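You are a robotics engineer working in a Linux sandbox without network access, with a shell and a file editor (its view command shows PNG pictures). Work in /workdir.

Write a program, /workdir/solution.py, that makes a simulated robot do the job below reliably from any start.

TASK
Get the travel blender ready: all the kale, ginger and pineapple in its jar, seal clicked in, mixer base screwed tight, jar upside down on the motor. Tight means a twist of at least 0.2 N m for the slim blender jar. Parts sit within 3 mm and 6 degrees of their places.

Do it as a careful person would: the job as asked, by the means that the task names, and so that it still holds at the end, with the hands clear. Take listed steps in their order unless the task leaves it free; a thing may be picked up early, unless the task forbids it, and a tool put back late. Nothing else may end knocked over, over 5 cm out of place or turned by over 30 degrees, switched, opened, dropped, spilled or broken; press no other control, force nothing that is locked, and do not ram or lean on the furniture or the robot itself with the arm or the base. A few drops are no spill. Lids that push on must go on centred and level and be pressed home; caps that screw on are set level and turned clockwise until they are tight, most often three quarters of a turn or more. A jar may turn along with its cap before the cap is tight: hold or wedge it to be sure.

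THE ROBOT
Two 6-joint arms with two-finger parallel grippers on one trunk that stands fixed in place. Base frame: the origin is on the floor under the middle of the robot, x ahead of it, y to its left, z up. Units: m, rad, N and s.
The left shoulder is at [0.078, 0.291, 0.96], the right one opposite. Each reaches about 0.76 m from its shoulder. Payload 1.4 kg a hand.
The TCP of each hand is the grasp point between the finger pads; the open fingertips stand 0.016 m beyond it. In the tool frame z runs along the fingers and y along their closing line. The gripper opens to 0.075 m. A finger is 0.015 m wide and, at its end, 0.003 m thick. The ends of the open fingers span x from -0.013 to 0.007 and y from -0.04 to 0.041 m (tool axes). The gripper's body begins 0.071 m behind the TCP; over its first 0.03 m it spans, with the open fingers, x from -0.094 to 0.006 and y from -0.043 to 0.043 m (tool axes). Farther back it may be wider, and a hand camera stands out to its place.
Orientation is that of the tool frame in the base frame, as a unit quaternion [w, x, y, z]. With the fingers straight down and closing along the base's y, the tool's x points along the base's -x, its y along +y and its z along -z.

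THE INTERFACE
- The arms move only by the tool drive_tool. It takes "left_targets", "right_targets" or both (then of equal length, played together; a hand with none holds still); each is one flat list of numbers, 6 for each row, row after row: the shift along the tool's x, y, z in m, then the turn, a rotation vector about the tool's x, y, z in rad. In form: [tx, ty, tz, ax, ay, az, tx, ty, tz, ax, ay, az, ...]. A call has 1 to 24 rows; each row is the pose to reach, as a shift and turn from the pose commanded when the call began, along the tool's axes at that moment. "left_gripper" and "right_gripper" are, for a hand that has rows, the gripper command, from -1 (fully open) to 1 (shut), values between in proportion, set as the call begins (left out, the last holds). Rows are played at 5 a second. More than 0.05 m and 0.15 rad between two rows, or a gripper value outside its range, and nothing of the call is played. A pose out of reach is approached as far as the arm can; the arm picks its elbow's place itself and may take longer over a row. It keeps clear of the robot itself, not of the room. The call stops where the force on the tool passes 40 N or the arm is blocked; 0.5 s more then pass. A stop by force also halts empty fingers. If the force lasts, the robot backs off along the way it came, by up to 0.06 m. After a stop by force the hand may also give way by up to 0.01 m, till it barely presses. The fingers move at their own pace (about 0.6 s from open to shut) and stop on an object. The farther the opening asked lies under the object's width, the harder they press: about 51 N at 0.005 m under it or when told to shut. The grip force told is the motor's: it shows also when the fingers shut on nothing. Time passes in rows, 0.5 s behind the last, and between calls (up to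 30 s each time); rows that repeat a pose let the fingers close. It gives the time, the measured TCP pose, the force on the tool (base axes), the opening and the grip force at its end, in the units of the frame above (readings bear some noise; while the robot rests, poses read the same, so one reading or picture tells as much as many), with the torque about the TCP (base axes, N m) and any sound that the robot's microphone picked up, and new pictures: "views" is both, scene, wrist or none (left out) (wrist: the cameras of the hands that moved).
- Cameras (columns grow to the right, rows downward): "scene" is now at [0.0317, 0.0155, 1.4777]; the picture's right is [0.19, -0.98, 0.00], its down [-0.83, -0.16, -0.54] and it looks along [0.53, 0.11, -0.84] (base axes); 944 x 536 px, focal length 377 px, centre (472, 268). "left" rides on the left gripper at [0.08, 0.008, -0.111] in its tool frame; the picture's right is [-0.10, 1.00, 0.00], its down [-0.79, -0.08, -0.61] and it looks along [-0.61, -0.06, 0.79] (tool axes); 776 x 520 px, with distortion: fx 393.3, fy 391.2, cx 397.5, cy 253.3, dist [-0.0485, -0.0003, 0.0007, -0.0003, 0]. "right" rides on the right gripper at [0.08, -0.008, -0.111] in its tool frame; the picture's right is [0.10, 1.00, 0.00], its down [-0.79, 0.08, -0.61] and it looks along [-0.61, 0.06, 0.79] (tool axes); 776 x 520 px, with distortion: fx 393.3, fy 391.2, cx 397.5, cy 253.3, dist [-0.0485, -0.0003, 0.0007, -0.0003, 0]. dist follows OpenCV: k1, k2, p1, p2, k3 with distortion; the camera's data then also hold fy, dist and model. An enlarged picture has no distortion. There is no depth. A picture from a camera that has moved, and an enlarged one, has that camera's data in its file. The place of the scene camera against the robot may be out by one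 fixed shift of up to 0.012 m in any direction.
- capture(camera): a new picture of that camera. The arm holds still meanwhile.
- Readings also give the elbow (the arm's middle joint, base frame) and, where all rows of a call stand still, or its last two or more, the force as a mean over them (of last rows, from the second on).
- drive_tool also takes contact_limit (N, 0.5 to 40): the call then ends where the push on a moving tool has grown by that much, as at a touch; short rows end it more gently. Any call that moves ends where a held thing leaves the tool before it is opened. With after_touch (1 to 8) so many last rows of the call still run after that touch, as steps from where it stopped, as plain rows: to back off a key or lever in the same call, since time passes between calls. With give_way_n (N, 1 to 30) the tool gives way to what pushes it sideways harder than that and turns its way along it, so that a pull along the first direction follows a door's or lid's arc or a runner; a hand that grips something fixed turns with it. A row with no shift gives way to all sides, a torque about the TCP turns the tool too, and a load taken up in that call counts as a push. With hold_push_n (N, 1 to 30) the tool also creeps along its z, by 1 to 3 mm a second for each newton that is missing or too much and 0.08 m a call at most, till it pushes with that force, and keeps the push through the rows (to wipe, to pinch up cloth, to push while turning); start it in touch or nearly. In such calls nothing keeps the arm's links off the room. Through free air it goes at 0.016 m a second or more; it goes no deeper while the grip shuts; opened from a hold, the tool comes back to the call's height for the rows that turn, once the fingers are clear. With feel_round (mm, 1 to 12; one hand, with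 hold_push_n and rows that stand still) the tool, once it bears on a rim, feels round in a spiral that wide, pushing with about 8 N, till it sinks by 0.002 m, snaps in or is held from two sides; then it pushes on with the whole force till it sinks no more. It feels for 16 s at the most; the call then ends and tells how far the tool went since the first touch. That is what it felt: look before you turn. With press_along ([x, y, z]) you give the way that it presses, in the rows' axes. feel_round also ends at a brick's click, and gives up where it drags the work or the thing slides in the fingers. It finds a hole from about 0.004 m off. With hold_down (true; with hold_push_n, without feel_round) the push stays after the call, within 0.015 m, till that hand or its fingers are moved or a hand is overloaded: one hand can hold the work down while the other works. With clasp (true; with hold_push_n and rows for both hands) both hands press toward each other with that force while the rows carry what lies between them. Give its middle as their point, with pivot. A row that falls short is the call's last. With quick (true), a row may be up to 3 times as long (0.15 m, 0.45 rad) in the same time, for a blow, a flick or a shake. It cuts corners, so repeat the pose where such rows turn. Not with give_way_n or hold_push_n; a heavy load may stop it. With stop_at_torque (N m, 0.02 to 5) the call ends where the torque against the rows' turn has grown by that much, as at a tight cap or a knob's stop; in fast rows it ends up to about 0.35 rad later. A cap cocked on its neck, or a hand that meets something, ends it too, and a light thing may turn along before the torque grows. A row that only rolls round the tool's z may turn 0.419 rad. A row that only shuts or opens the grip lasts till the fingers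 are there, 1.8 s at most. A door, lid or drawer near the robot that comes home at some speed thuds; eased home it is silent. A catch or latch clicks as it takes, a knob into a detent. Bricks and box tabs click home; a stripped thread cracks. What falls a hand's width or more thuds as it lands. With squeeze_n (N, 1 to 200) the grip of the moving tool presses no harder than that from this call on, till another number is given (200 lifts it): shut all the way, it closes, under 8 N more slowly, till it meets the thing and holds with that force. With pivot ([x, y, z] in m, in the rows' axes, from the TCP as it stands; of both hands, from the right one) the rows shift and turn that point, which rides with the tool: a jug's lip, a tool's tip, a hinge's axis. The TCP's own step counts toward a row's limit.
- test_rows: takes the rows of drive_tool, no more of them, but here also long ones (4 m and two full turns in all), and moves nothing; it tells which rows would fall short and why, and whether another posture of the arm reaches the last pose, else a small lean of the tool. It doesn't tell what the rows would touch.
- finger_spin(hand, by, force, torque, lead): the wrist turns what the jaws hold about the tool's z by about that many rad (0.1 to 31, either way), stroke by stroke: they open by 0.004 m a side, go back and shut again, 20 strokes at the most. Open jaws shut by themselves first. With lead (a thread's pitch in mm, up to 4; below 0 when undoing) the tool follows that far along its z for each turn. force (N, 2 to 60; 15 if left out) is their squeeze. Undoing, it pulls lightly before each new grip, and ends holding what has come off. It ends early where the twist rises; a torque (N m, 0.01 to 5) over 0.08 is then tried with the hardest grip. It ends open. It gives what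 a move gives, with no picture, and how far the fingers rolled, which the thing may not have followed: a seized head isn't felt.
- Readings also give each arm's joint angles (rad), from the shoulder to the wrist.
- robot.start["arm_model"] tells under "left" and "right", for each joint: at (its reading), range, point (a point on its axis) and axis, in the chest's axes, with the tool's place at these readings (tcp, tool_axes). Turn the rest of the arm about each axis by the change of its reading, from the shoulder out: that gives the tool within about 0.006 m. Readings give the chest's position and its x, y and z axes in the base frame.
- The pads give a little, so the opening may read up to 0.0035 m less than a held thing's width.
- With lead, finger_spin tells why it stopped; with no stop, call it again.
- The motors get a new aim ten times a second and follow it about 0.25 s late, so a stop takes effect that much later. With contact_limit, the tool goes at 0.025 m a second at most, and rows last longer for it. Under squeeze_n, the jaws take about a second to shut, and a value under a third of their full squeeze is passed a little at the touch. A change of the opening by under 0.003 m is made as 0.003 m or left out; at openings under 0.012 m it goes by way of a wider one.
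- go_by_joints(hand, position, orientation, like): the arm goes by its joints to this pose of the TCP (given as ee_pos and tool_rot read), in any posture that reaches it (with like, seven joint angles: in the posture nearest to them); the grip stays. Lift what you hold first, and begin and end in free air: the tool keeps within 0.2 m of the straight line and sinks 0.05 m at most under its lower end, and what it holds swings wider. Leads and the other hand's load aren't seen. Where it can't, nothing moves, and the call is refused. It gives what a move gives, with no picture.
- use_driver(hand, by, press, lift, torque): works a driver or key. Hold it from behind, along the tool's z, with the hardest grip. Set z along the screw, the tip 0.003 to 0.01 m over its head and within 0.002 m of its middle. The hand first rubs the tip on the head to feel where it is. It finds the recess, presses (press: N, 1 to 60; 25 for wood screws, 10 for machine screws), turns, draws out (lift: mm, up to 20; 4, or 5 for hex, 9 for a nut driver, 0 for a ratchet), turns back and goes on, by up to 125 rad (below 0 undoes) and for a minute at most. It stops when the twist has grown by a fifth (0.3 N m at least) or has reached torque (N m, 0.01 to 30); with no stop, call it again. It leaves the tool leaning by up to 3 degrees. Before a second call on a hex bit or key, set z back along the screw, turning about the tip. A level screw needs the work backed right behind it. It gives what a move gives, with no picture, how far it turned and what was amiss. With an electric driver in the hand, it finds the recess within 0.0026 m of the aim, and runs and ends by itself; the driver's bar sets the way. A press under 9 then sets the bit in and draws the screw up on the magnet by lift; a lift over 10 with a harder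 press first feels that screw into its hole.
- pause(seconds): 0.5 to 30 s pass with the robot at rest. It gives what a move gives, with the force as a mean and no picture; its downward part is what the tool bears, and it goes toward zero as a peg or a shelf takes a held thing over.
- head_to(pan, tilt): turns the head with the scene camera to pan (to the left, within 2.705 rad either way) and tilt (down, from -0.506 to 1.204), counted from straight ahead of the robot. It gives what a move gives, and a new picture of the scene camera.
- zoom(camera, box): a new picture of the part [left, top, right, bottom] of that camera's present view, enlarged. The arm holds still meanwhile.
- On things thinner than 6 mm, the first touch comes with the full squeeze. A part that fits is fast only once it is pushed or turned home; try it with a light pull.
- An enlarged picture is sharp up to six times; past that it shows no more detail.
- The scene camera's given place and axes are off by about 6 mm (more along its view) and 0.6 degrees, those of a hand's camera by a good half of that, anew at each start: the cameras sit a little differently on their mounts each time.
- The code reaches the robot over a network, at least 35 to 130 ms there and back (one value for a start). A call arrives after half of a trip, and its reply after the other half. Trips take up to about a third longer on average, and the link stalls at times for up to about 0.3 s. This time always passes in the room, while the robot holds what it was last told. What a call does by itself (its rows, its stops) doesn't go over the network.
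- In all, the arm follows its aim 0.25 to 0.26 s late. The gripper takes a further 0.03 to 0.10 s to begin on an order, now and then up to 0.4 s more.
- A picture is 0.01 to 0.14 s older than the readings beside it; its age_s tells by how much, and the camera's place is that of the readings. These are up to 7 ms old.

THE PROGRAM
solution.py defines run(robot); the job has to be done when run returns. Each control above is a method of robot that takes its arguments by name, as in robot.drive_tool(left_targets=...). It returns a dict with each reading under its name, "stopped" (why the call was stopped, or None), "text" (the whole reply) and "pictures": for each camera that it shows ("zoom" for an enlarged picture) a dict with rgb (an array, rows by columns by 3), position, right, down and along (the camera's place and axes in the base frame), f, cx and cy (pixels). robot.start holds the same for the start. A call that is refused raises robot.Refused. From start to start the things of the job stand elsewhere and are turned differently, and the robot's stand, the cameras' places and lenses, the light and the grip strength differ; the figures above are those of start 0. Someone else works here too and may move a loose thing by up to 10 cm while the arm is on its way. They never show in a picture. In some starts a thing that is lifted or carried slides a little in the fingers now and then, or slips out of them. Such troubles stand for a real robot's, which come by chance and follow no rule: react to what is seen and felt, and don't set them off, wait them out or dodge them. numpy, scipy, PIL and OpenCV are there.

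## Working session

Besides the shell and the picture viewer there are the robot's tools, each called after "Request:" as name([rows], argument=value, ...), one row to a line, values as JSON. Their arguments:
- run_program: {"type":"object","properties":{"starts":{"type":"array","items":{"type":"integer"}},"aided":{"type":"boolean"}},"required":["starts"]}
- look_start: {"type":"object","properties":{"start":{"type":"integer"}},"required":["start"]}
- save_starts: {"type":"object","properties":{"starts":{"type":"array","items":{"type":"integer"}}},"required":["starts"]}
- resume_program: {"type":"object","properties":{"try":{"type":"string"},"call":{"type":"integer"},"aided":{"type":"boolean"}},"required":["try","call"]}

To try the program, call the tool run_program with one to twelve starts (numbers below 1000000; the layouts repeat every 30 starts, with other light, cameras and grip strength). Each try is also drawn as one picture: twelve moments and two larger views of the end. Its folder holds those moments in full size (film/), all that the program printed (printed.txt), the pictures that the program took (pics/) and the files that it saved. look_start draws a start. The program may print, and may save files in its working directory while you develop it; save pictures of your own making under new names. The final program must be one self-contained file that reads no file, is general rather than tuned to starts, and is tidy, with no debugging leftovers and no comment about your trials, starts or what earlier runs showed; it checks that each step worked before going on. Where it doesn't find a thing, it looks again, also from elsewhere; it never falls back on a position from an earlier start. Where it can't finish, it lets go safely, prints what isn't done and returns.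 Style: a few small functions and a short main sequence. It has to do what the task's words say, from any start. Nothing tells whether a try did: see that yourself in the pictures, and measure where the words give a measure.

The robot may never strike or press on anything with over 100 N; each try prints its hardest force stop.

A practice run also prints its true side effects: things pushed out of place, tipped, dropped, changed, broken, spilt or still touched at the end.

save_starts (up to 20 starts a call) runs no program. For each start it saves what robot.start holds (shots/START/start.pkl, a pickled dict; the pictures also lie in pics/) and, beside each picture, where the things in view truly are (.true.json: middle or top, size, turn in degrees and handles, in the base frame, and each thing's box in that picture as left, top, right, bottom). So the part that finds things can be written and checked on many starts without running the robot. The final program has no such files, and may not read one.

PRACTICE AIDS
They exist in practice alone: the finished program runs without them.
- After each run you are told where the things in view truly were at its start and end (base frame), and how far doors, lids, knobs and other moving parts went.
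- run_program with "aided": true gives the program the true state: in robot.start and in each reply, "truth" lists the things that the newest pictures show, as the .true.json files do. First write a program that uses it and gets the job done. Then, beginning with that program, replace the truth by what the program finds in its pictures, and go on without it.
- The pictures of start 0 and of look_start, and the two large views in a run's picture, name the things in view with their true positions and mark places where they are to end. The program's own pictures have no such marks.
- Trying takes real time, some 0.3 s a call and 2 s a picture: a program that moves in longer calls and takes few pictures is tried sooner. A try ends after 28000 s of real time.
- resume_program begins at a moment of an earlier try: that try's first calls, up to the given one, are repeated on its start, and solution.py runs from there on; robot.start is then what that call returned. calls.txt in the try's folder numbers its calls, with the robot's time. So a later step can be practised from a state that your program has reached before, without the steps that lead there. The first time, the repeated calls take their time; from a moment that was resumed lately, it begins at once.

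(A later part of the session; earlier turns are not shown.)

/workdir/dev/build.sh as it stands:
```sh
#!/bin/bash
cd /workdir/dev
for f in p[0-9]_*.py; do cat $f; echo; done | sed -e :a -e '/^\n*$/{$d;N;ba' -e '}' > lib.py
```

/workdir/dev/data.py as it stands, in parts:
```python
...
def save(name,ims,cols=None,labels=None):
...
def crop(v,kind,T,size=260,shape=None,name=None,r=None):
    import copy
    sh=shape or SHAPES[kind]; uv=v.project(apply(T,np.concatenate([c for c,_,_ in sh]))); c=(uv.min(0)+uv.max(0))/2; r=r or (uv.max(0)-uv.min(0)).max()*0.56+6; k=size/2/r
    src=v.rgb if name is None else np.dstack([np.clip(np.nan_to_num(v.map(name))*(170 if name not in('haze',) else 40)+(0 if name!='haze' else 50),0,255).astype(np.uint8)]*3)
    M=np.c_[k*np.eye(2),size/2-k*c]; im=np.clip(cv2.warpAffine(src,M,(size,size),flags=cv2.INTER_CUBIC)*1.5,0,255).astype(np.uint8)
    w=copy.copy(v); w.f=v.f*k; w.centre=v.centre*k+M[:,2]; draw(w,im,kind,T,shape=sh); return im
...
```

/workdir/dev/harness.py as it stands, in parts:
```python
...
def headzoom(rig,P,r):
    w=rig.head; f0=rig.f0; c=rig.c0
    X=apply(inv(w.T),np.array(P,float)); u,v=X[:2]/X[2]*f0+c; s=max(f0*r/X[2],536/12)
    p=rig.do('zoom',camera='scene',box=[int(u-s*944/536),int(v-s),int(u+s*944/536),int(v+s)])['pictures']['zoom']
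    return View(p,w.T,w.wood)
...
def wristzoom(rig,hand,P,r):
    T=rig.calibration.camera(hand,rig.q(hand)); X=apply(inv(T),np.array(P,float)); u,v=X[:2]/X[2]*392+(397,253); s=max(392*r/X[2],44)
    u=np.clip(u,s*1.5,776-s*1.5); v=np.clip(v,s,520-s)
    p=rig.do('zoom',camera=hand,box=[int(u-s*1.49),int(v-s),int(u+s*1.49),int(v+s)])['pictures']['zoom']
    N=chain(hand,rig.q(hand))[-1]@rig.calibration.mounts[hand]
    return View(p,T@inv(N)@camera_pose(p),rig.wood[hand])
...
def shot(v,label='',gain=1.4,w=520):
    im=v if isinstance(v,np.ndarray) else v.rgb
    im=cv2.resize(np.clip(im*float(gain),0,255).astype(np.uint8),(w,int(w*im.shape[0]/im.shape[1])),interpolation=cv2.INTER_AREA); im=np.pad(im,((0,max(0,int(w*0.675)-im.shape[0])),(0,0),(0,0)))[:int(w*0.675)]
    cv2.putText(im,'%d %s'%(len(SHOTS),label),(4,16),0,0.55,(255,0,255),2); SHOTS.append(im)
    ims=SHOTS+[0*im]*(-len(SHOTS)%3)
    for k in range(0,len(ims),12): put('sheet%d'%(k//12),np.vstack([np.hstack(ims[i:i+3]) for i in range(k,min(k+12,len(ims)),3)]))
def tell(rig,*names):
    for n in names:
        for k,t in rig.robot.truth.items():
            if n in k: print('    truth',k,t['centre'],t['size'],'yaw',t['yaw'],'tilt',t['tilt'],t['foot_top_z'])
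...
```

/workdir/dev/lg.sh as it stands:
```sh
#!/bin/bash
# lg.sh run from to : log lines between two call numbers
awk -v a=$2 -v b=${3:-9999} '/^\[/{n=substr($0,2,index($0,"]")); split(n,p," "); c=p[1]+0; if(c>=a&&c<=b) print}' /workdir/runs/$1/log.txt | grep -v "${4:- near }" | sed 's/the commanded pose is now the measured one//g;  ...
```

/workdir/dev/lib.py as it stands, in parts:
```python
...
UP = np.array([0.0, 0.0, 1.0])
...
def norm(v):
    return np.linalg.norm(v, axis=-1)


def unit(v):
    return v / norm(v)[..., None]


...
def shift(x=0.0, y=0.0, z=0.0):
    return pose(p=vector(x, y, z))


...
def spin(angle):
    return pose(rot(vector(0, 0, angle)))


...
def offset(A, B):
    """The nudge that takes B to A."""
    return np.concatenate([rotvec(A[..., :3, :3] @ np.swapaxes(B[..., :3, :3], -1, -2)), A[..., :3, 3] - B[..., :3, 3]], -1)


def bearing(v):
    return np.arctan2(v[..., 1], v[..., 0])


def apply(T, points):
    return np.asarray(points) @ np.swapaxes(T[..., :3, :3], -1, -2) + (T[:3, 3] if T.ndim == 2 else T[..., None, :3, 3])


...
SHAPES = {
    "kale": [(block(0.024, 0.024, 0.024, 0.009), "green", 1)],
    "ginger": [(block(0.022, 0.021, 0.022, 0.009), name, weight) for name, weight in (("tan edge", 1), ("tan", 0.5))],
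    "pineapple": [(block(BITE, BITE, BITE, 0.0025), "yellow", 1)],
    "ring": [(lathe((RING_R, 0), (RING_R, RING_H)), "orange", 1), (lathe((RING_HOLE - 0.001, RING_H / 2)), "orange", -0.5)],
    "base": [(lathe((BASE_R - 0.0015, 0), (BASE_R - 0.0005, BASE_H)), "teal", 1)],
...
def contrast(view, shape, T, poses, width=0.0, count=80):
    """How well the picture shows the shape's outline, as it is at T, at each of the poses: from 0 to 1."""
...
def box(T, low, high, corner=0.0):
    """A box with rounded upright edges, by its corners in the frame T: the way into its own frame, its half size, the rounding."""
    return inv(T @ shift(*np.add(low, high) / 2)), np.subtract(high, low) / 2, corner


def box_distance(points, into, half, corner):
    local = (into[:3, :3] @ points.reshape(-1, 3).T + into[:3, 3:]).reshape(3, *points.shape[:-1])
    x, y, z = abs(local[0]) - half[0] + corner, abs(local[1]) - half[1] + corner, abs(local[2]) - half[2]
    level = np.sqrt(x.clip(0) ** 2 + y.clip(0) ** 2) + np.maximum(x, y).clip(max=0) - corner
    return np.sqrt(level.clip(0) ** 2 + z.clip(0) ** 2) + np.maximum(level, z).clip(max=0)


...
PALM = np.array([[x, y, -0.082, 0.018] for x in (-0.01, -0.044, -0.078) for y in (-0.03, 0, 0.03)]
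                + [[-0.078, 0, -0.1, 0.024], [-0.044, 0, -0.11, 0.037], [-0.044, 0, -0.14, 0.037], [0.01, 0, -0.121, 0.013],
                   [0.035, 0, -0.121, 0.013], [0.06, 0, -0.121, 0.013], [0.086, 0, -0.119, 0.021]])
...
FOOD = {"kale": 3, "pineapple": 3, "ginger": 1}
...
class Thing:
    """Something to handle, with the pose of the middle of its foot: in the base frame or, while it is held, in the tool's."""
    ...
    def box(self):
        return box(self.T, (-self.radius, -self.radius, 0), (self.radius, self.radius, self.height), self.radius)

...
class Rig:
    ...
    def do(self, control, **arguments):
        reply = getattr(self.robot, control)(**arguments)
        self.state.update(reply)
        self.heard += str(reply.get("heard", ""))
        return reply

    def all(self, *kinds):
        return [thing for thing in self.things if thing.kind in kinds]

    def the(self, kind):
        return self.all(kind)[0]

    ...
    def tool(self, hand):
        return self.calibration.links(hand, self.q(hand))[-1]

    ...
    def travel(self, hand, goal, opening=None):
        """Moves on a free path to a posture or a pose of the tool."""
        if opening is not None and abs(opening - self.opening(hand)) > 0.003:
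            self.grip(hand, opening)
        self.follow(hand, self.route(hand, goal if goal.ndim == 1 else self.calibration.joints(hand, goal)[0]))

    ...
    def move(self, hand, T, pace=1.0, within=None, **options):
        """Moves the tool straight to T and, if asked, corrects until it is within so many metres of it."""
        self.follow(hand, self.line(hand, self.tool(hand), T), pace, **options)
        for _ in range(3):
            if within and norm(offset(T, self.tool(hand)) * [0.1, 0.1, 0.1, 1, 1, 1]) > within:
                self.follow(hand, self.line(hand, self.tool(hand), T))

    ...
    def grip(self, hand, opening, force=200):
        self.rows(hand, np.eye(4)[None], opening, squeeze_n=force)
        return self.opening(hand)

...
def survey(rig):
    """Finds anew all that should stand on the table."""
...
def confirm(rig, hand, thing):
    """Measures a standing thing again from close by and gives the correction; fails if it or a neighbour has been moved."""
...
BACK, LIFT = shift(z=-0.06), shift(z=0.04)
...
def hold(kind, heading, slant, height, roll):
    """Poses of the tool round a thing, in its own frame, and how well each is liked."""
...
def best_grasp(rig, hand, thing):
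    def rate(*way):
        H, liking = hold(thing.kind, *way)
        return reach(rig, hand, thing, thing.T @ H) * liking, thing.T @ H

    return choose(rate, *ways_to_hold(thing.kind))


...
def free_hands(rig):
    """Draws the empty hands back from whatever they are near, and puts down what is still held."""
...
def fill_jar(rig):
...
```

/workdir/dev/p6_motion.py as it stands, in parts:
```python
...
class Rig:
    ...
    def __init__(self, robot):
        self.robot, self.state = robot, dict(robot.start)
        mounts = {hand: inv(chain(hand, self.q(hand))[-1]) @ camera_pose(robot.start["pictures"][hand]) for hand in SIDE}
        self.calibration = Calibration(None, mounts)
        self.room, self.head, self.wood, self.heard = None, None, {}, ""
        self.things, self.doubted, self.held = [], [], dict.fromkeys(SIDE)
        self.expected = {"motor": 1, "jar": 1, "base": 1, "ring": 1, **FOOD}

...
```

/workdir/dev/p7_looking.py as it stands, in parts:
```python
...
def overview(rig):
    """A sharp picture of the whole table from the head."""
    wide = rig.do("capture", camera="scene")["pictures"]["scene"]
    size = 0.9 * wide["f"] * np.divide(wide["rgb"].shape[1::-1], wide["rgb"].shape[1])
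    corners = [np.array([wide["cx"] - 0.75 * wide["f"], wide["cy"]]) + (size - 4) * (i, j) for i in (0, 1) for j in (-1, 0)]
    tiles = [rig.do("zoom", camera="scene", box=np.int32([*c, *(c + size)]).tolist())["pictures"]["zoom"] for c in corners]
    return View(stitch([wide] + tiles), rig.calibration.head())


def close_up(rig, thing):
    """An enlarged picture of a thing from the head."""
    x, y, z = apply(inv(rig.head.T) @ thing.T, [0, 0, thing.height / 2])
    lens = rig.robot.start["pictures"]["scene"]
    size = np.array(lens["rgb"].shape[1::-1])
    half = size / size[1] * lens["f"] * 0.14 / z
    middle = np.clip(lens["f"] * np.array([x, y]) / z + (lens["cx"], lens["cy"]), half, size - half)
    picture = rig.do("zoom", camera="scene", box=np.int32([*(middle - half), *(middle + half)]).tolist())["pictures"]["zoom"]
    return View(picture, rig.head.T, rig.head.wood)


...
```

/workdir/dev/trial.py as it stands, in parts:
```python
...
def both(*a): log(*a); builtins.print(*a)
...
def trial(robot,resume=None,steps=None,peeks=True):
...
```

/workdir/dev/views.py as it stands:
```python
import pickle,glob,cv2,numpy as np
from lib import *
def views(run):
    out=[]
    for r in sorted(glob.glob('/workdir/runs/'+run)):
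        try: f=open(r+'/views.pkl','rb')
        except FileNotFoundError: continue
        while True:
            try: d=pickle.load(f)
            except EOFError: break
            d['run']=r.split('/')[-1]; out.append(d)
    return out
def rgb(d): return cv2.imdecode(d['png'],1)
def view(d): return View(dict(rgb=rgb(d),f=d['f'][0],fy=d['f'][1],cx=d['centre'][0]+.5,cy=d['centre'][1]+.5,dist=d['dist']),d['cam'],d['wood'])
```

```bash
cd /workdir/runs; grep "in hand \(blender\|jar\|base\)\|  in \[\| on \[" 034*/log.txt | sed 's/034_start//; s/log.txt//; s/  */ /g' | cut -c1-110; grep -h "stroke" 034_start13[0246]/log.txt | sed 's/  */ /g' | cut -c1-100
```

```text
130/:[ 58 103s] in hand jar err [-1. -1. 1.] open 0.0591 36.4
130/:[301 462s] in hand base err [-2. 0. -0.] open 0.0591 26.3
130/:[312 482s] in hand base err [-2. 2. 1.] open 0.0591 25.8
130/:[316 488s] in hand base err [-1. 1. 1.] open 0.0591 29.9
130/:[330 514s] on [-0.394 0.714 2.709]
130/:[380 605s] in hand blender err [-1. 1. 2.] open 0.0585 39.5
130/:[388 620s] in hand blender err [-4. -2. 3.] open 0.0585 40.0
130/:[393 632s] in hand blender err [-3. -1. 1.] open 0.0591 39.7
130/:[399 642s] in [ 2.707 -0.28 -2.292]
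130/:[400 642s] in hand blender err [ 3. -1. -2.] open 0.0591 40.0
131/:[ 59 99s] in hand jar err [-1. -1. -1.] open 0.0587 34.0
131/:[247 355s] in hand base err [-3. -1. -1.] open 0.0592 28.9
131/:[318 440s] in hand base err [-1. 0. 1.] open 0.0592 29.6
131/:[328 456s] in hand base err [ 0. -3. -1.] open 0.0592 29.7
131/:[332 462s] in hand base err [ 1. -2. -1.] open 0.0592 28.2
131/:[345 487s] on [ 0.51 -1.216 1.434]
131/:[396 575s] in hand blender err [-4. -1. 12.] open 0.0596 40.8
131/:[402 589s] in hand blender err [ 3. -12. 0.] open 0.0596 40.2
131/:[407 599s] in hand blender err [ 3. -13. -0.] open 0.0587 47.5
131/:[413 608s] in [ 4.596 -1.352 7.177]
131/:[414 608s] in hand blender err [ -0. -1. -12.] open 0.0585 46.7
132/:[ 58 104s] in hand jar err [-1. 1. 2.] open 0.058 35.9
132/:[332 490s] in hand base err [-2. -1. 0.] open 0.0592 30.5
132/:[341 505s] in hand base err [-0. -0. -1.] open 0.0592 30.9
132/:[345 511s] in hand base err [ 0. -0. -1.] open 0.0592 30.2
132/:[360 536s] on [ 0.069 -1.175 1.515]
132/:[394 584s] in hand blender err [-2. -6. 7.] open 0.0589 40.3
132/:[404 601s] in hand blender err [ 1. -10. 4.] open 0.0589 40.1
132/:[409 612s] in hand blender err [ 1. -8. 1.] open 0.0598 40.0
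132/:[417 624s] in [ 1.386 -2.359 12.985]
132/:[418 624s] in hand blender err [ 0. -4. -8.] open 0.0595 39.7
133/:[ 61 104s] in hand jar err [-2. -3. 1.] open 0.0581 40.4
134/:[ 63 104s] in hand jar err [-0. -3. -0.] open 0.0582 32.2
134/:[258 359s] in hand base err [ 1. 1. -1.] open 0.059 27.9
134/:[351 490s] in hand base err [ 2. -2. 2.] open 0.0594 28.2
134/:[361 506s] in hand base err [ 3. -3. -1.] open 0.0594 28.0
134/:[365 511s] in hand base err [ 4. -2. -2.] open 0.0594 26.2
134/:[378 537s] on [-0.025 -0.458 11.109]
134/:[440 641s] in hand blender err [-1. -5. 13.] open 0.0589 40.7
135/:[ 61 102s] in hand jar err [-3. -0. 0.] open 0.0594 33.9
136/:[ 61 99s] in hand jar err [11. 2. -0.] open 0.058 36.0
136/:[315 434s] in hand base err [-0. -0. 2.] open 0.0594 26.3
136/:[323 448s] in hand base err [ 1. 0. -0.] open 0.0594 26.1
136/:[327 454s] in hand base err [1. 1. 1.] open 0.0592 30.3
136/:[340 477s] on [1.855 1.838 2.946]
136/:[396 570s] in hand blender err [-15. -0. 11.] open 0.058 40.7
136/:[407 586s] in hand blender err [ -5. -12. 13.] open 0.058 40.8
136/:[412 596s] in hand blender err [ -7. -12. 5.] open 0.0603 38.8
136/:[418 606s] in [1.393 0.301 7.234]
136/:[419 606s] in hand blender err [ -4. 0. -13.] open 0.06 36.8
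137/:[ 62 100s] in hand jar err [-0. 2. 1.] open 0.0594 35.7
138/:[ 62 105s] in hand jar err [-1. -1. 2.] open 0.0587 33.1
138/:[229 325s] in hand base err [-3. -2. 1.] open 0.059 29.1
[331 518s] stroke 1.5829938952161844 False [0.31, 0.11, 0.06] [-0.18, -0.06, -0.08]
[337 532s] stroke 1.5859763449015627 False [0.19, -0.03, 0.09] [-0.18, 0.08, -0.05]
[344 547s] stroke 1.5900129134386025 False [-0.03, 0.07, 0.09] [0.04, -0.03, -0.03]
[351 562s] stroke 1.5490089799455258 True [-0.08, 0.01, -0.01] [0.09, -0.04, 0.02]
[357 573s] stroke 0.014987186593355323 True [-0.05, 0.02, -0.05] [0.11, 0.0, 0.05]
[361 540s] stroke 1.4070507422491647 True [-0.27, -0.16, -0.24] [0.33, 0.16, 0.23]
[368 552s] stroke 0.3539905837719245 True [-0.12, -0.06, 0.02] [0.16, 0.06, 0.0]
[379 541s] stroke 1.5959832938702367 False [-0.24, 0.03, 0.03] [0.21, 0.0, -0.07]
[386 556s] stroke 1.589976726658839 False [0.02, 0.11, 0.07] [0.0, -0.1, -0.03]
[393 570s] stroke 1.5909401251855881 False [0.12, 0.01, 0.06] [-0.22, 0.0, -0.03]
[401 585s] stroke 1.5899565235743807 False [0.15, 0.11, 0.05] [-0.2, -0.1, -0.04]
[407 596s] stroke 0.5389472462310666 True [-0.07, -0.01, -0.16] [0.1, -0.04, 0.13]
[413 604s] stroke 0.09394189197286176 True [0.04, -0.07, -0.01] [-0.03, -0.03, 0.01]
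[341 482s] stroke 1.593991246682806 False [0.17, 0.13, 0.09] [-0.21, -0.11, -0.04]
[348 496s] stroke 1.48612392133193 True [-0.05, 0.03, 0.03] [0.09, -0.07, -0.01]
[356 511s] stroke 1.4940995357145608 True [-0.07, 0.2, 0.07] [0.09, -0.27, -0.09]
[363 525s] stroke 1.4989930032464558 True [0.09, -0.07, -0.09] [-0.18, 0.0, 0.13]
[370 536s] stroke 0.2869784332193052 True [0.04, -0.05, -0.05] [-0.09, -0.07, 0.03]
```

```bash
cd /workdir/dev; cat > sheet.py <<'EOF'
"""sheet.py run:from-to ... -> pics/a.png with the kept views (whole pictures or crops)"""
import sys; from views import *; import data
ims=[];labels=[]; size=int(sys.argv[1]); r=float(sys.argv[2])
for a in sys.argv[3:]:
    run,*rng=a.split(':'); rng=rng or ['0-9999']; want=rng[1:] ; lo,hi=map(int,(rng[0].split('-')*2)[:2])
    for d in views(run):
        if lo<=d['n']<=hi and d['label']!='sight' and (not want or d['kind'] in want or d['label'] in want):
            v=view(d); dist=norm(d['T'][:3,3]-v.T[:3,3])
            ims.append(data.crop(v,d['kind'],d['T'],size,r=v.f[0]*r/dist if r else None)); labels.append('%s %d %s'%(d['run'][9:],d['n'],d['label']))
data.save('a',ims,min(len(ims),1600//size),labels); print(len(ims))
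EOF
python3 sheet.py 260 0.06 034_start133:240-345:ring 034_start134:265-290:ring 034_start138:235-250:ring '034_start13[0126]:0-999:ring'
```

```text
13
```

View /workdir/pics/a.png

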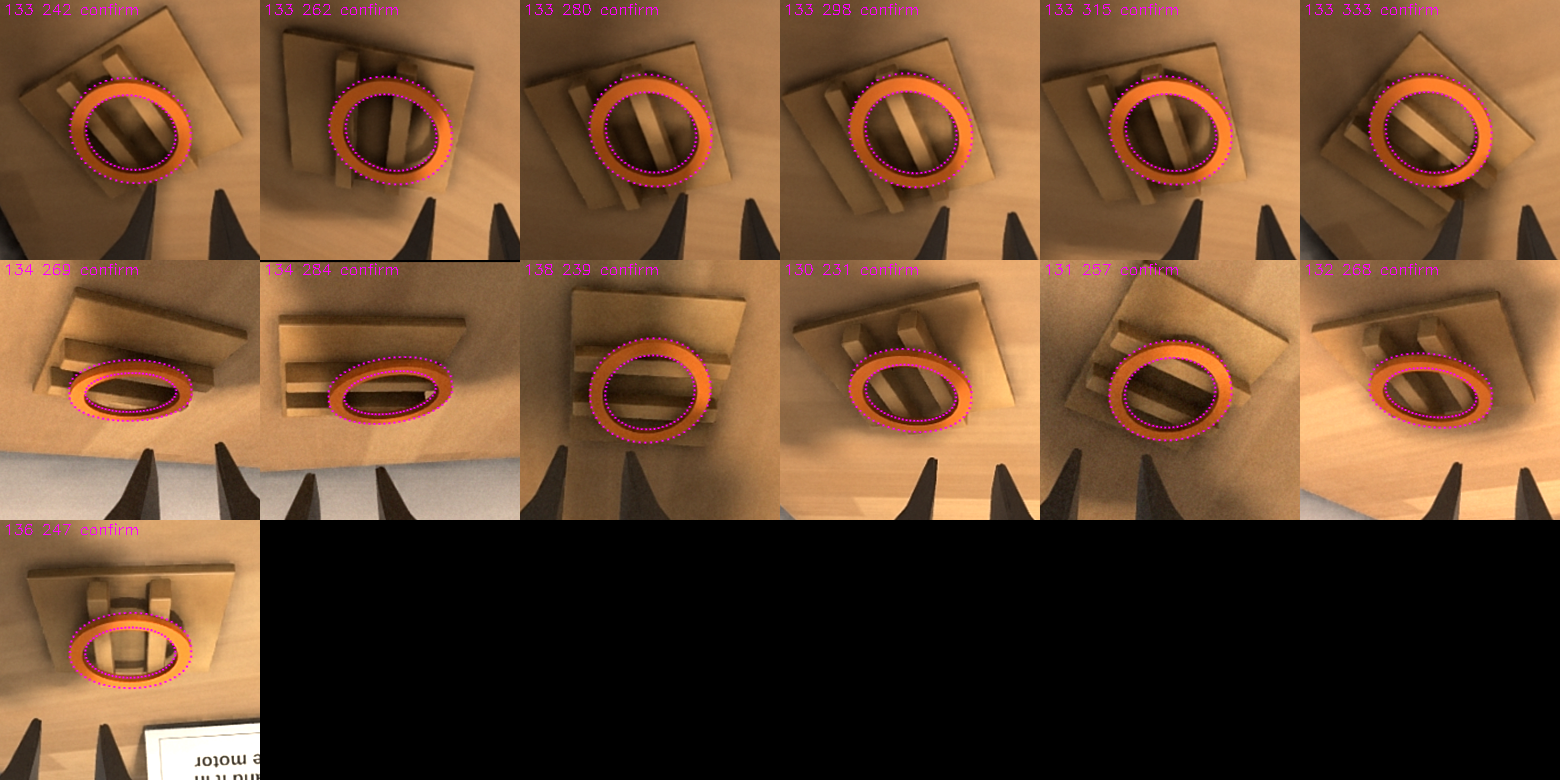

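```bash
cd /workdir/dev; ./lg.sh 034_start132 358 395; ./lg.sh 034_start136 380 397;  ./lg.sh 034_start130 368 381; ./lg.sh 034_start134 428 441; grep -n "" ../runs/034_start131/calls.txt | sed -n 384,398p; sed -n 241,253p ../runs/034_start133/calls.txt
```

```text
[360 536s] on [ 0.069 -1.175 1.515]
[361 536s] [361] drive_tool {'stop_at_torque': 0.35, 'hold_push_n': 4} -> stopped in row 20 (left hand): the torque grew by the amount asked; 
[361 540s] stroke 1.4070507422491647 True [-0.27, -0.16, -0.24] [0.33, 0.16, 0.23]
[368 550s] [368] drive_tool {'stop_at_torque': 0.35} -> stopped in row 7 (left hand): the torque grew by the amount asked; 
[368 552s] stroke 0.3539905837719245 True [-0.12, -0.06, 0.02] [0.16, 0.06, 0.0]
[371 557s] leave right 
[373 560s] CHECKPOINT screw_base call 373
[373 560s] free_hands 
[375 566s] survey 
[380 566s] things rest@[ 0.644 -0.087 0.74 ] motor@[0.547 0.066 0.74 ] blender@[0.365 0.106 0.752]
[380 566s] mount 
[380 566s] plan reach over the motor 0.94
[380 566s] plan take the jar 1.00
[380 566s] take right blender@[0.365 0.106 0.752] T[0.365 0.103 0.849] z[ 0. 0.65 -0.76] 
[380 566s] grasp right blender@[0.365 0.106 0.752] T[0.365 0.103 0.849] z[ 0. 0.65 -0.76] 
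[383 572s] fit blender 0.40 moved [ 0. 0. 0. -1.9 7.3 0. ] err [0. 7. 1.]
[383 572s] fit blender 0.49 moved [0. 0. 0. 0.2 0.4 0. ] err [2. 0. 1.]
[383 572s] close_on right blender@[0.366 0.107 0.752] T[0.366 0.103 0.849] z[ 0. 0.65 -0.76] 
[394 584s] in hand blender err [-2. -6. 7.] open 0.0589 40.3
[394 584s] hand_over right T[-0.001 -0.001 0.02 ] z[0.55 0.3 0.78] 
[394 584s] plan hand the blender over 0.91
[382 551s] things rest@[ 0.638 -0.067 0.74 ] motor@[0.512 0.1 0.74 ] blender@[0.372 0.164 0.752]
[382 551s] mount 
[382 551s] plan reach over the motor 0.97
[382 551s] plan take the jar 1.00
[382 551s] take right blender@[0.372 0.164 0.752] T[0.368 0.164 0.833] z[ 0.65 -0.02 -0.76] 
[382 551s] grasp right blender@[0.372 0.164 0.752] T[0.368 0.164 0.833] z[ 0.65 -0.02 -0.76] 
[385 559s] fit blender 0.58 moved [ 0. 0. 0. -0.5 -0.2 0. ] err [-1. -1. 1.]
[385 559s] fit blender 0.10 moved [ 0. 0. 0. -0.4 -3.2 0. ] err [-1. -4. 1.]
[385 559s] close_on right blender@[0.371 0.164 0.752] T[0.367 0.164 0.833] z[ 0.65 -0.02 -0.76] 
[396 570s] in hand blender err [-15. -0. 11.] open 0.058 40.7
[396 570s] hand_over right T[-0.001 -0.001 0.02 ] z[0.42 0.28 0.86] 
[396 570s] plan hand the blender over 0.95
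[369 589s] things rest@[ 0.629 -0.071 0.74 ] motor@[0.475 0.13 0.74 ] blender@[0.291 0.186 0.752]
[369 589s] mount 
[369 589s] plan reach over the motor 1.00
[369 589s] plan take the jar 1.00
[369 589s] take right blender@[0.291 0.186 0.752] T[0.289 0.182 0.86 ] z[ 0.21 0.62 -0.76] 
[369 589s] grasp right blender@[0.291 0.186 0.752] T[0.289 0.182 0.86 ] z[ 0.21 0.62 -0.76] 
[372 596s] fit blender 0.60 moved [ 0. 0. 0. 0.3 -0.9 0. ] err [ 0. -0. 1.]
[372 596s] fit blender 0.29 moved [ 0. 0. 0. -3.4 2.2 0. ] err [-4. 3. 1.]
[372 596s] close_on right blender@[0.291 0.185 0.752] T[0.29 0.181 0.86 ] z[ 0.21 0.62 -0.76] 
[380 605s] in hand blender err [-1. 1. 2.] open 0.0585 39.5
[380 605s] hand_over right T[-0.001 -0. 0.02 ] z[0.37 0.1 0.92] 
[380 605s] plan hand the blender over 0.94
[429 630s] fit blender 0.55 moved [ 0. 0. 0. -0.3 0.3 0. ] err [ 0. -1. 1.]
[429 630s] fit blender 0.20 moved [ 0. 0. 0. -0.5 1.1 0. ] err [ 0. -0. 1.]
[429 630s] close_on right blender@[0.265 0.302 0.752] T[0.263 0.298 0.835] z[ 0.31 0.6 -0.74] 
[440 641s] in hand blender err [-1. -5. 13.] open 0.0589 40.7
[440 641s] hand_over right T[-0.001 0. 0.02 ] z[ 0.48 -0.1 0.87] 
[440 641s] plan hand the blender over 0.90
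384:384 563.7 s capture
385:385 564.8 s zoom
386:386 566.7 s drive_tool
387:387 567.5 s drive_tool
388:388 568.3 s drive_tool
389:389 569.0 s drive_tool
390:390 569.8 s drive_tool
391:391 570.7 s drive_tool
392:392 571.4 s drive_tool
393:393 572.2 s drive_tool
394:394 573.6 s drive_tool
395:395 574.8 s drive_tool
396:396 574.9 s capture
397:397 581.2 s drive_tool
398:398 585.0 s drive_tool
241 354.6 s capture
242 355.6 s zoom
243 357.1 s drive_tool
244 358.0 s drive_tool
245 358.9 s drive_tool
246 359.7 s drive_tool
247 360.5 s drive_tool
248 361.4 s drive_tool
249 362.3 s drive_tool
250 364.4 s drive_tool
251 365.5 s drive_tool
252 366.9 s drive_tool
253 368.6 s pause
```

```bash
cd /workdir/dev; cat > /tmp/t.py <<'EOF'
import sys; sys.path.insert(0,'/workdir/dev')
from harness import *
for kind,h in (('blender',.081),('blender',.091),('blender',.097),('blender',.108),('jar',.08),('jar',.093)):
    T=hold(kind,np.zeros(1),np.array([.7]),np.array([h]),np.zeros(1))[0]
    print(kind,h,(box_distance(apply(T,PALM[:,:3]),*Thing(kind,np.eye(4)).box())-PALM[:,3]).min())
EOF
python3 /tmp/t.py
cat > ../solution.py <<'EOF'
import sys; sys.path.insert(0,'/workdir/dev')
from trial import *
def test(rig):
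    ring=rig.the('ring'); hand='right'
    w=spin(1.57)[:3,0]
    for k in range(3):
        free_hands(rig); survey(rig); ring=rig.the('ring')
        s,G=best_grasp(rig,hand,ring) if k else (0,None)
        if not k:
            z=unit(np.array([.18,-.03,-.98])); H,_=hold('ring',np.array([bearing(z)]),np.array([.185]),np.zeros(1),np.array([0.1])); G=shift(*ring.at)@H[0]
        rig.travel(hand,G@BACK,0.019); G=confirm(rig,hand,ring)@G
        for T in (G@shift(z=-.006),G@shift(z=-.006),G,G,G):
            rig.move(hand,T,.4); both(k,(offset(rig.tool(hand),T)*[57,57,57,1e3,1e3,1e3]).round(1),rig.state[hand+'_force'])
        shot(wristzoom(rig,hand,G[:3,3]-.015*UP,.03),'open')
        shot(headzoom(rig,ring.at,.04),'open')
        both('open',rig.grip(hand,0,12)); shot(wristzoom(rig,hand,G[:3,3]-.015*UP,.03),'shut'); tell(rig,'seal','rest')
        rig.grip(hand,.019); rig.move(hand,G@BACK,.6)
def run(robot):
    import harness
    def first(rig):
        p=robot.do if 0 else rig.do('capture',camera='scene')['pictures']['scene']; rig.robot.start=dict(rig.robot.start,pictures={'scene':p}); rig.f0=p['f']; rig.c0=np.array([p['cx'],p['cy']]); rig.things+=rig.all('ring')*0
    trial(robot,'/workdir/runs/034_start133/fill_jar.pkl',[first,test])
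EOF
grep CHECKP ../runs/034_start133/log.txt
```

```text
blender 0.081 -0.018348309280506608
blender 0.091 -0.008348309280506599
blender 0.097 -0.0023483092805065935
blender 0.108 0.0016257991680554036
jar 0.08 0.0010427346040719591
jar 0.093 0.004375165785589399
[ 50  87s]  CHECKPOINT cal call 50
[232 343s]  CHECKPOINT fill_jar call 232
```

```bash
cd /workdir/dev; cat > ed.py <<'EOF'
def sub(f,a,b,n=1):
    s=open(f).read(); assert s.count(a)>=1,(f,a); open(f,'w').write(s.replace(a,b) if n==0 else s.replace(a,b,n))
def cut(f,a,b,new):
    s=open(f).read(); i=s.index(a); j=s.index(b,i) if b else len(s); open(f,'w').write(s[:i]+new+s[j:])
EOF
python3 - <<'EOF'
from ed import *
sub('p7_looking.py','''    wide = rig.do("capture", camera="scene")["pictures"]["scene"]''','''    wide = rig.lens = rig.do("capture", camera="scene")["pictures"]["scene"]''')
sub('p7_looking.py','''rig.robot.start["pictures"]["scene"]''','rig.lens')
sub('p6_motion.py','self.room, self.head, self.wood, self.heard = None, None, {}, ""','self.room, self.head, self.lens, self.wood, self.heard = None, None, None, {}, ""')
sub('harness.py',"f0=rig.f0; c=rig.c0","f0=rig.lens['f']; c=np.array([rig.lens['cx'],rig.lens['cy']])")
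s=open('../solution.py').read(); i=s.index('    import harness'); open('../solution.py','w').write(s[:i]+"    trial(robot,'/workdir/runs/034_start133/fill_jar.pkl',[test])\n")
EOF
./build.sh
```

```text
(no output)
```

Request:
resume_program(try="034_start133", call=232, aided=true)

```text
start 133: the program ran to its end; ended at 526 s after 77 calls; force stops 0; side effects: none; picture: runs/035_start133/film.png
truly, at the start (base frame, m): small mixer base middle [0.336, -0.385, 0.758], turned -93.0 degrees; pineapple cube middle [0.305, -0.195, 0.752], turned -109.0 degrees; pineapple cube middle [0.399, -0.19, 0.752], turned -77.0 degrees; pineapple cube middle [0.324, -0.099, 0.752], turned 47.0 degrees; ginger nub middle [0.57, -0.144, 0.751], turned -146.0 degrees; kale wad middle [0.582, -0.019, 0.752], turned -126.0 degrees; kale wad middle [0.522, 0.115, 0.752], turned -136.0 degrees; kale wad middle [0.389, -0.308, 0.752], turned 116.0 degrees; seal ring middle [0.504, -0.54, 0.757], turned -65.0 degrees; slim blender jar middle [0.568, -0.406, 0.817], turned 104.0 degrees; small chopping board middle [0.445, -0.035, 0.746], turned -90.0 degrees; travel blender motor middle [0.535, -0.24, 0.791], turned -90.0 degrees; green mailer right inner wall middle [0.386, 0.253, 0.741], turned to 0.0 degrees (shut 90.0, open 0.0); green mailer right wall top middle [0.386, 0.28, 0.741], turned to 0.0 degrees (shut 90.0, open 0.0); drying rest middle [0.504, -0.54, 0.747], turned -65.0 degrees; green mailer right front ear middle [0.311, 0.313, 0.741], turned to -0.0 degrees (shut 90.0, open 0.0)
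truly, at the end (base frame, m): small mixer base middle [0.336, -0.385, 0.758], turned -93.0 degrees; pineapple cube middle [0.403, 0.116, 0.756], turned -96.0 degrees; pineapple cube middle [0.415, 0.136, 0.781], turned 162.0 degrees; pineapple cube middle [0.403, 0.112, 0.779], turned 153.0 degrees; ginger nub middle [0.399, 0.136, 0.803], turned 26.0 degrees; kale wad middle [0.413, 0.137, 0.822], turned -144.0 degrees; kale wad middle [0.414, 0.114, 0.804], turned -143.0 degrees; kale wad middle [0.409, 0.138, 0.756], turned -5.0 degrees; seal ring middle [0.494, -0.522, 0.755], turned -94.0 degrees; slim blender jar middle [0.409, 0.125, 0.817], turned 138.0 degrees
truly, parts that move: green mailer right inner wall turns from 90 (shut) to 0 (open) degrees: 0 at the start, 0 to 0 on the way, 0 at the end; green mailer right wall top turns from 90 (shut) to 0 (open) degrees: 0 at the start, 0 to 0 on the way, 0 at the end; green mailer right front ear turns from 90 (shut) to 0 (open) degrees: -0 at the start, -0 to -0 on the way, -0 at the end; green mailer right outer wall turns from 90 (shut) to 0 (open) degrees: 0 at the start, 0 to 0 on the way, 0 at the end; green mailer right back ear turns from 90 (shut) to 0 (open) degrees: 0 at the start, 0 to 0 on the way, 0 at the end; green mailer front wall turns from 90 (shut) to 0 (open) degrees: 0 at the start, 0 to 0 on the way, 0 at the end; green mailer right lid wing turns from 90 (shut) to 0 (open) degrees: 0 at the start, 0 to 0 on the way, 0 at the end
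0 [0.2 0.3 0.3 2.8 1.8 0.3] [-2.6, 1.0, 1.0]
0 [ 0.1  0.   0.1 -1.   0.9 -2.4] [2.6, -1.8, -1.1]
0 [-0.2 -0.4  0.   1.8 -1.2  2.9] [3.2, -1.4, -0.6]
0 [-0.1  0.  -0.  -0.5  0.5 -0.4] [3.2, -0.8, -0.3]
0 [-0.   0.1 -0.  -1.   0.7 -0.4] [0.6, -0.3, 0.4]
open 0.0
ENDED Failed('the ring was not found') ['test', 'survey']
cpu 22 rss 271 MB
```

View /workdir/runs/035_start133/sheet0.png

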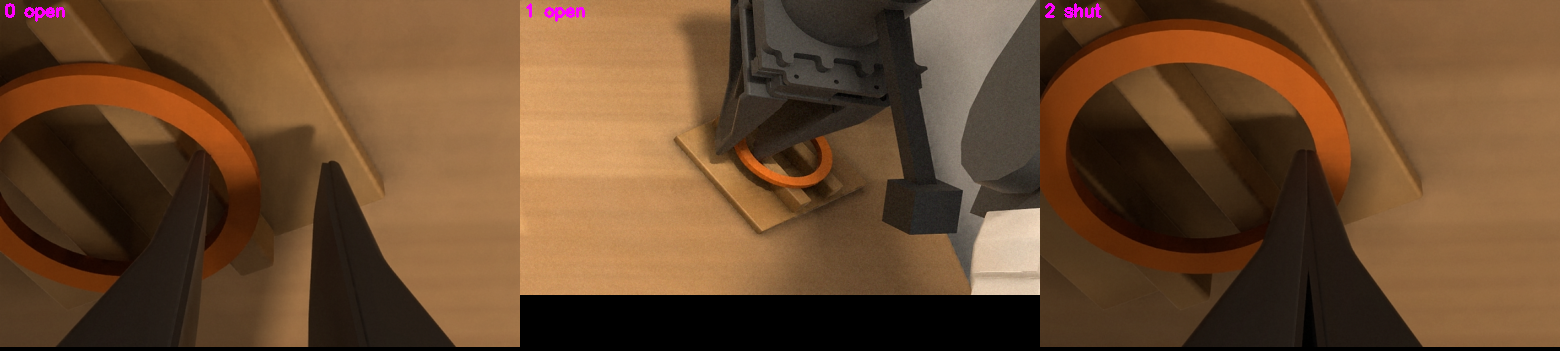

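```bash
cd /workdir/dev; ./lg.sh 035_start133 0 260 | head -30; grep -h "err" ../runs/034_start133/log.txt | grep -v "sight" | sed 's/  */ /g; s/moved \[[^]]*\]//' | cut -c1-70 | paste - - - | head -20
```

```text
[242 353s] fit ring 0.86 moved [ 0. 0. 0. -0.1 -1.2 0. ] err [-6. 2. 1.]
[243 356s] 0 [0.2 0.3 0.3 2.8 1.8 0.3] [-2.6, 1.0, 1.0]
[244 356s] 0 [ 0.1 0. 0.1 -1. 0.9 -2.4] [2.6, -1.8, -1.1]
[245 357s] 0 [-0.2 -0.4 0. 1.8 -1.2 2.9] [3.2, -1.4, -0.6]
[246 358s] 0 [-0.1 0. -0. -0.5 0.5 -0.4] [3.2, -0.8, -0.3]
[247 359s] 0 [-0. 0.1 -0. -1. 0.7 -0.4] [0.6, -0.3, 0.4]
[250 362s] open 0.0
[251 362s] truth seal ring [0.496, -0.53, 0.757] [0.054, 0.052, 0.004] yaw -85.0 tilt 4 [0.753, 0.761]
[251 362s] truth drying rest [0.504, -0.54, 0.747] [0.08, 0.072, 0.015] yaw -65.0 tilt 0 [0.74, 0.755]
[ 53 95s] fit jar 0.27  err [-1. -1. 1.]	[ 53 95s] fit jar 0.44  err [-4. 2. 1.]	[ 61 104s] in hand jar err [-2. -3. 1.] open 0.0581 40.4
[ 77 133s] fit pineapple 0.86  err [-0. -0. 0.]	[ 82 140s] in hand pineapple err [-1. 0. 1.] open 0.023 4.5	[ 85 144s] fit jar 0.18  err [ 1. -3. 1.]
[ 85 144s] fit jar 0.42  err [ 1. -3. 1.]	[ 89 148s] in hand pineapple err [ 3. -2. 2.] open 0.023 4.7	[ 94 154s] fit kale 0.86  err [-1. -1. 0.]
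[103 165s] in hand kale err [-1. -1. -0.] open 0.0256 3.8	[106 168s] fit jar 0.18  err [ 5. -4. 1.]	[106 168s] fit jar 0.42  err [ 3. -3. 1.]
[111 173s] in hand kale err [ 4. -2. 0.] open 0.0256 4.1	[116 180s] fit pineapple 0.90  err [ 2. -0. 0.]	[125 190s] in hand pineapple err [ 2. -1. -0.] open 0.0226 4.5
[128 195s] fit jar 0.18  err [ 3. -3. 1.]	[128 195s] fit jar 0.42  err [ 3. -3. 1.]	[132 199s] in hand pineapple err [3. 0. 3.] open 0.0226 5.0
[137 206s] fit pineapple 0.85  err [1. 0. 0.]	[146 217s] in hand pineapple err [-1. 1. 0.] open 0.023 5.4	[149 222s] fit jar 0.19  err [ 4. -2. 1.]
[149 222s] fit jar 0.41  err [ 2. -3. 1.]	[154 227s] in hand pineapple err [ 5. -3. 1.] open 0.023 5.7	[161 240s] fit kale 0.84  err [ 5. -3. 0.]
[170 250s] in hand kale err [ 3. -3. 0.] open 0.0251 7.4	[173 252s] fit jar 0.35  err [ 4. -0. 1.]	[173 252s] fit jar 0.41  err [ 3. -4. 1.]
[177 257s] in hand kale err [ 4. -2. -1.] open 0.0251 8.0	[183 269s] fit ginger 0.63  err [ 1. -4. 1.]	[193 281s] in hand ginger err [ 1. -5. -0.] open 0.0226 4.2
[196 284s] fit jar 0.22  err [ 1. -2. 1.]	[196 284s] fit jar 0.40  err [ 2. -3. 1.]	[199 288s] in hand ginger err [ 3. -1. -0.] open 0.0226 3.8
[204 293s] fit kale 0.76  err [-0. -3. 0.]	[210 300s] in hand kale err [ 1. -3. 0.] open 0.026 6.7	[213 303s] fit jar 0.25  err [ 2. -2. 1.]
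[213 303s] fit jar 0.47  err [ 4. -3. 1.]	[216 306s] in hand kale err [ 3. -2. -1.] open 0.026 6.0	[242 354s] fit ring 0.86  err [-5. 2. 1.]
[262 379s] fit ring 0.86  err [-4. 2. 1.]	[280 402s] fit ring 0.87  err [-5. 1. 1.]	[298 425s] fit ring 0.86  err [-5. 1. 1.]
[315 447s] fit ring 0.86  err [-5. 2. 1.]	[333 469s] fit ring 0.82  err [-4. 2. 1.]	
```

```bash
cd /workdir/dev; ./lg.sh 035_start133 252 330 | grep "fit\|things" | head; ls ../runs/035_start133/pics | tail -22 | tr '\n' ' '; ./lg.sh 034_start131 190 222 | grep -v "fit \(kale\|pine\)";  ./lg.sh 034_start132 205 260 | grep  "fit\|things\|!"; ./lg.sh 034_start136 205 225 | grep  "fit\|things\|!\|grasp"; ./lg.sh 034_start137 213 227 
```

```text
313_left.json 313_left.png 316_left.json 316_left.png 319_left.json 319_left.png 323_right.json 323_right.png 326_right.json 326_right.png 329_right.json 329_right.png 333_right.json 333_right.png 337_right.json 337_right.png 342_right.json 342_right.png 345_right.json 345_right.png 349_right.json 349_right.png [192 273s] fit jar 0.26 moved [0. 0. 0. 7.2 0.1 0. ] err [5. 0. 1.]
[192 273s] fit jar 0.35 moved [0. 0. 0. 0.2 0. 0. ] err [-2. 0. 1.]
[195 276s] in hand pineapple err [-2. 2. 1.] open 0.0229 6.3
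[209 301s] put_in 
[209 301s] plan take the food 0.04
[209 301s] plan reach over the jar 0.99
[209 301s] take left ginger@[0.62 0.073 0.74 ] T[0.617 0.074 0.763] z[ 0.32 -0.12 -0.94] 
[209 301s] grasp left ginger@[0.62 0.073 0.74 ] T[0.617 0.074 0.763] z[ 0.32 -0.12 -0.94] 
[212 308s] fit ginger 0.00 moved [ 0. 0. -2.2 -0.1 -1.1 0. ] err [266. -55. -47.]
[212 308s] ! grasp call 212 the ginger is not where it was seen
[212 308s] g: the ginger is not where it was seen
[212 308s] free_hands 
[216 317s] survey 
[221 317s] things rest@[ 0.595 -0.292 0.74 ] motor@[0.588 0.031 0.74 ] jar@[0.359 0.142 0.752] base@[ 0.573 -0.156 0.74 ] ring@[ 0.595 -0.292 0.755]
[221 317s] fill_jar 
[216 327s] fit ginger 0.30 moved [ 0. 0. -22.8 -2.8 -2.7 0. ] err [ 31. 35. -27.]
[216 327s] ! grasp call 216 the ginger is not where it was seen
[225 336s] things rest@[ 0.644 -0.087 0.74 ] motor@[0.547 0.066 0.74 ] jar@[0.36 0.109 0.752] base@[ 0.503 -0.16 0.74 ] ring@[ 0.644 -0.087 0.755]
[233 349s] fit ginger 0.19 moved [ 0. 0. -3.4 -9.1 3.1 0. ] err [ 405. -109. -39.]
[240 366s] fit kale 0.06 moved [ 0. 0. 12.5 -1.9 5.7 0. ] err [-219. 467. -57.]
[240 366s] ! grasp call 240 the kale is not where it was seen
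[247 373s] things rest@[ 0.644 -0.087 0.74 ] motor@[0.547 0.066 0.74 ] jar@[0.36 0.109 0.752] base@[ 0.503 -0.16 0.74 ] ring@[ 0.644 -0.087 0.755]
[255 386s] fit ginger 0.11 moved [ 0. 0. -0.4 -3.3 0.4 0. ] err [ 373. -207. -39.]
[210 300s] grasp left ginger@[0.562 0.127 0.74 ] T[0.561 0.128 0.764] z[ 0.08 -0.06 -0.99] 
[213 307s] fit ginger 0.00 moved [ 0. 0. 0.7 -0.2 -0.3 0. ] err [208. -50. -82.]
[213 307s] ! grasp call 213 the ginger is not where it was seen
[215 310s] ! free_hands call 215 the left arm cannot reach
[217 313s] ! free_hands call 217 the left arm cannot reach
[224 319s] things rest@[ 0.638 -0.067 0.74 ] motor@[0.512 0.1 0.74 ] jar@[0.361 0.165 0.752] base@[ 0.531 -0.22 0.74 ] ring@[ 0.638 -0.067 0.755]
[213 276s] in hand ginger err [-2. -1. -3.] open 0.0202 3.7
[227 301s] put_in 
[227 301s] plan take the food -0.31
[227 301s] ! put_in call 227 there is no room to take the food
[227 301s] g: there is no room to take the food
[227 301s] free_hands 
```

```bash
cd /workdir/dev; cat > /tmp/t.py <<'EOF'
import sys; sys.path.insert(0,'/workdir/dev')
from views import *; import data
ims=[];labels=[]
for run,lo,hi,kinds in (('034_start131',60,235,['ginger']),('034_start132',60,262,['ginger']),('034_start132',235,245,['kale']),('034_start136',60,245,['ginger']),('034_start137',190,245,list(FOOD)),('034_start134',60,245,['ginger']),('034_start133',60,245,['ginger'])):
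    for d in views(run):
        if lo<=d['n']<=hi and d['kind'] in kinds and d['label'] in('confirm','sight'):
            v=view(d); dist=norm(d['T'][:3,3]-v.T[:3,3]); s=contrast(v,SHAPES[d['kind']],d['T'],d['T'][None])[0]
            if d['label']=='confirm' or s>0.4: ims.append(data.crop(v,d['kind'],d['T'],200,r=v.f[0]*0.045/dist)); labels.append('%s %d %s %.2f'%(d['run'][9:],d['n'],d['label'][:3],s))
data.save('a',ims,8,labels)
EOF
python3 /tmp/t.py
```

```text
(no output)
```

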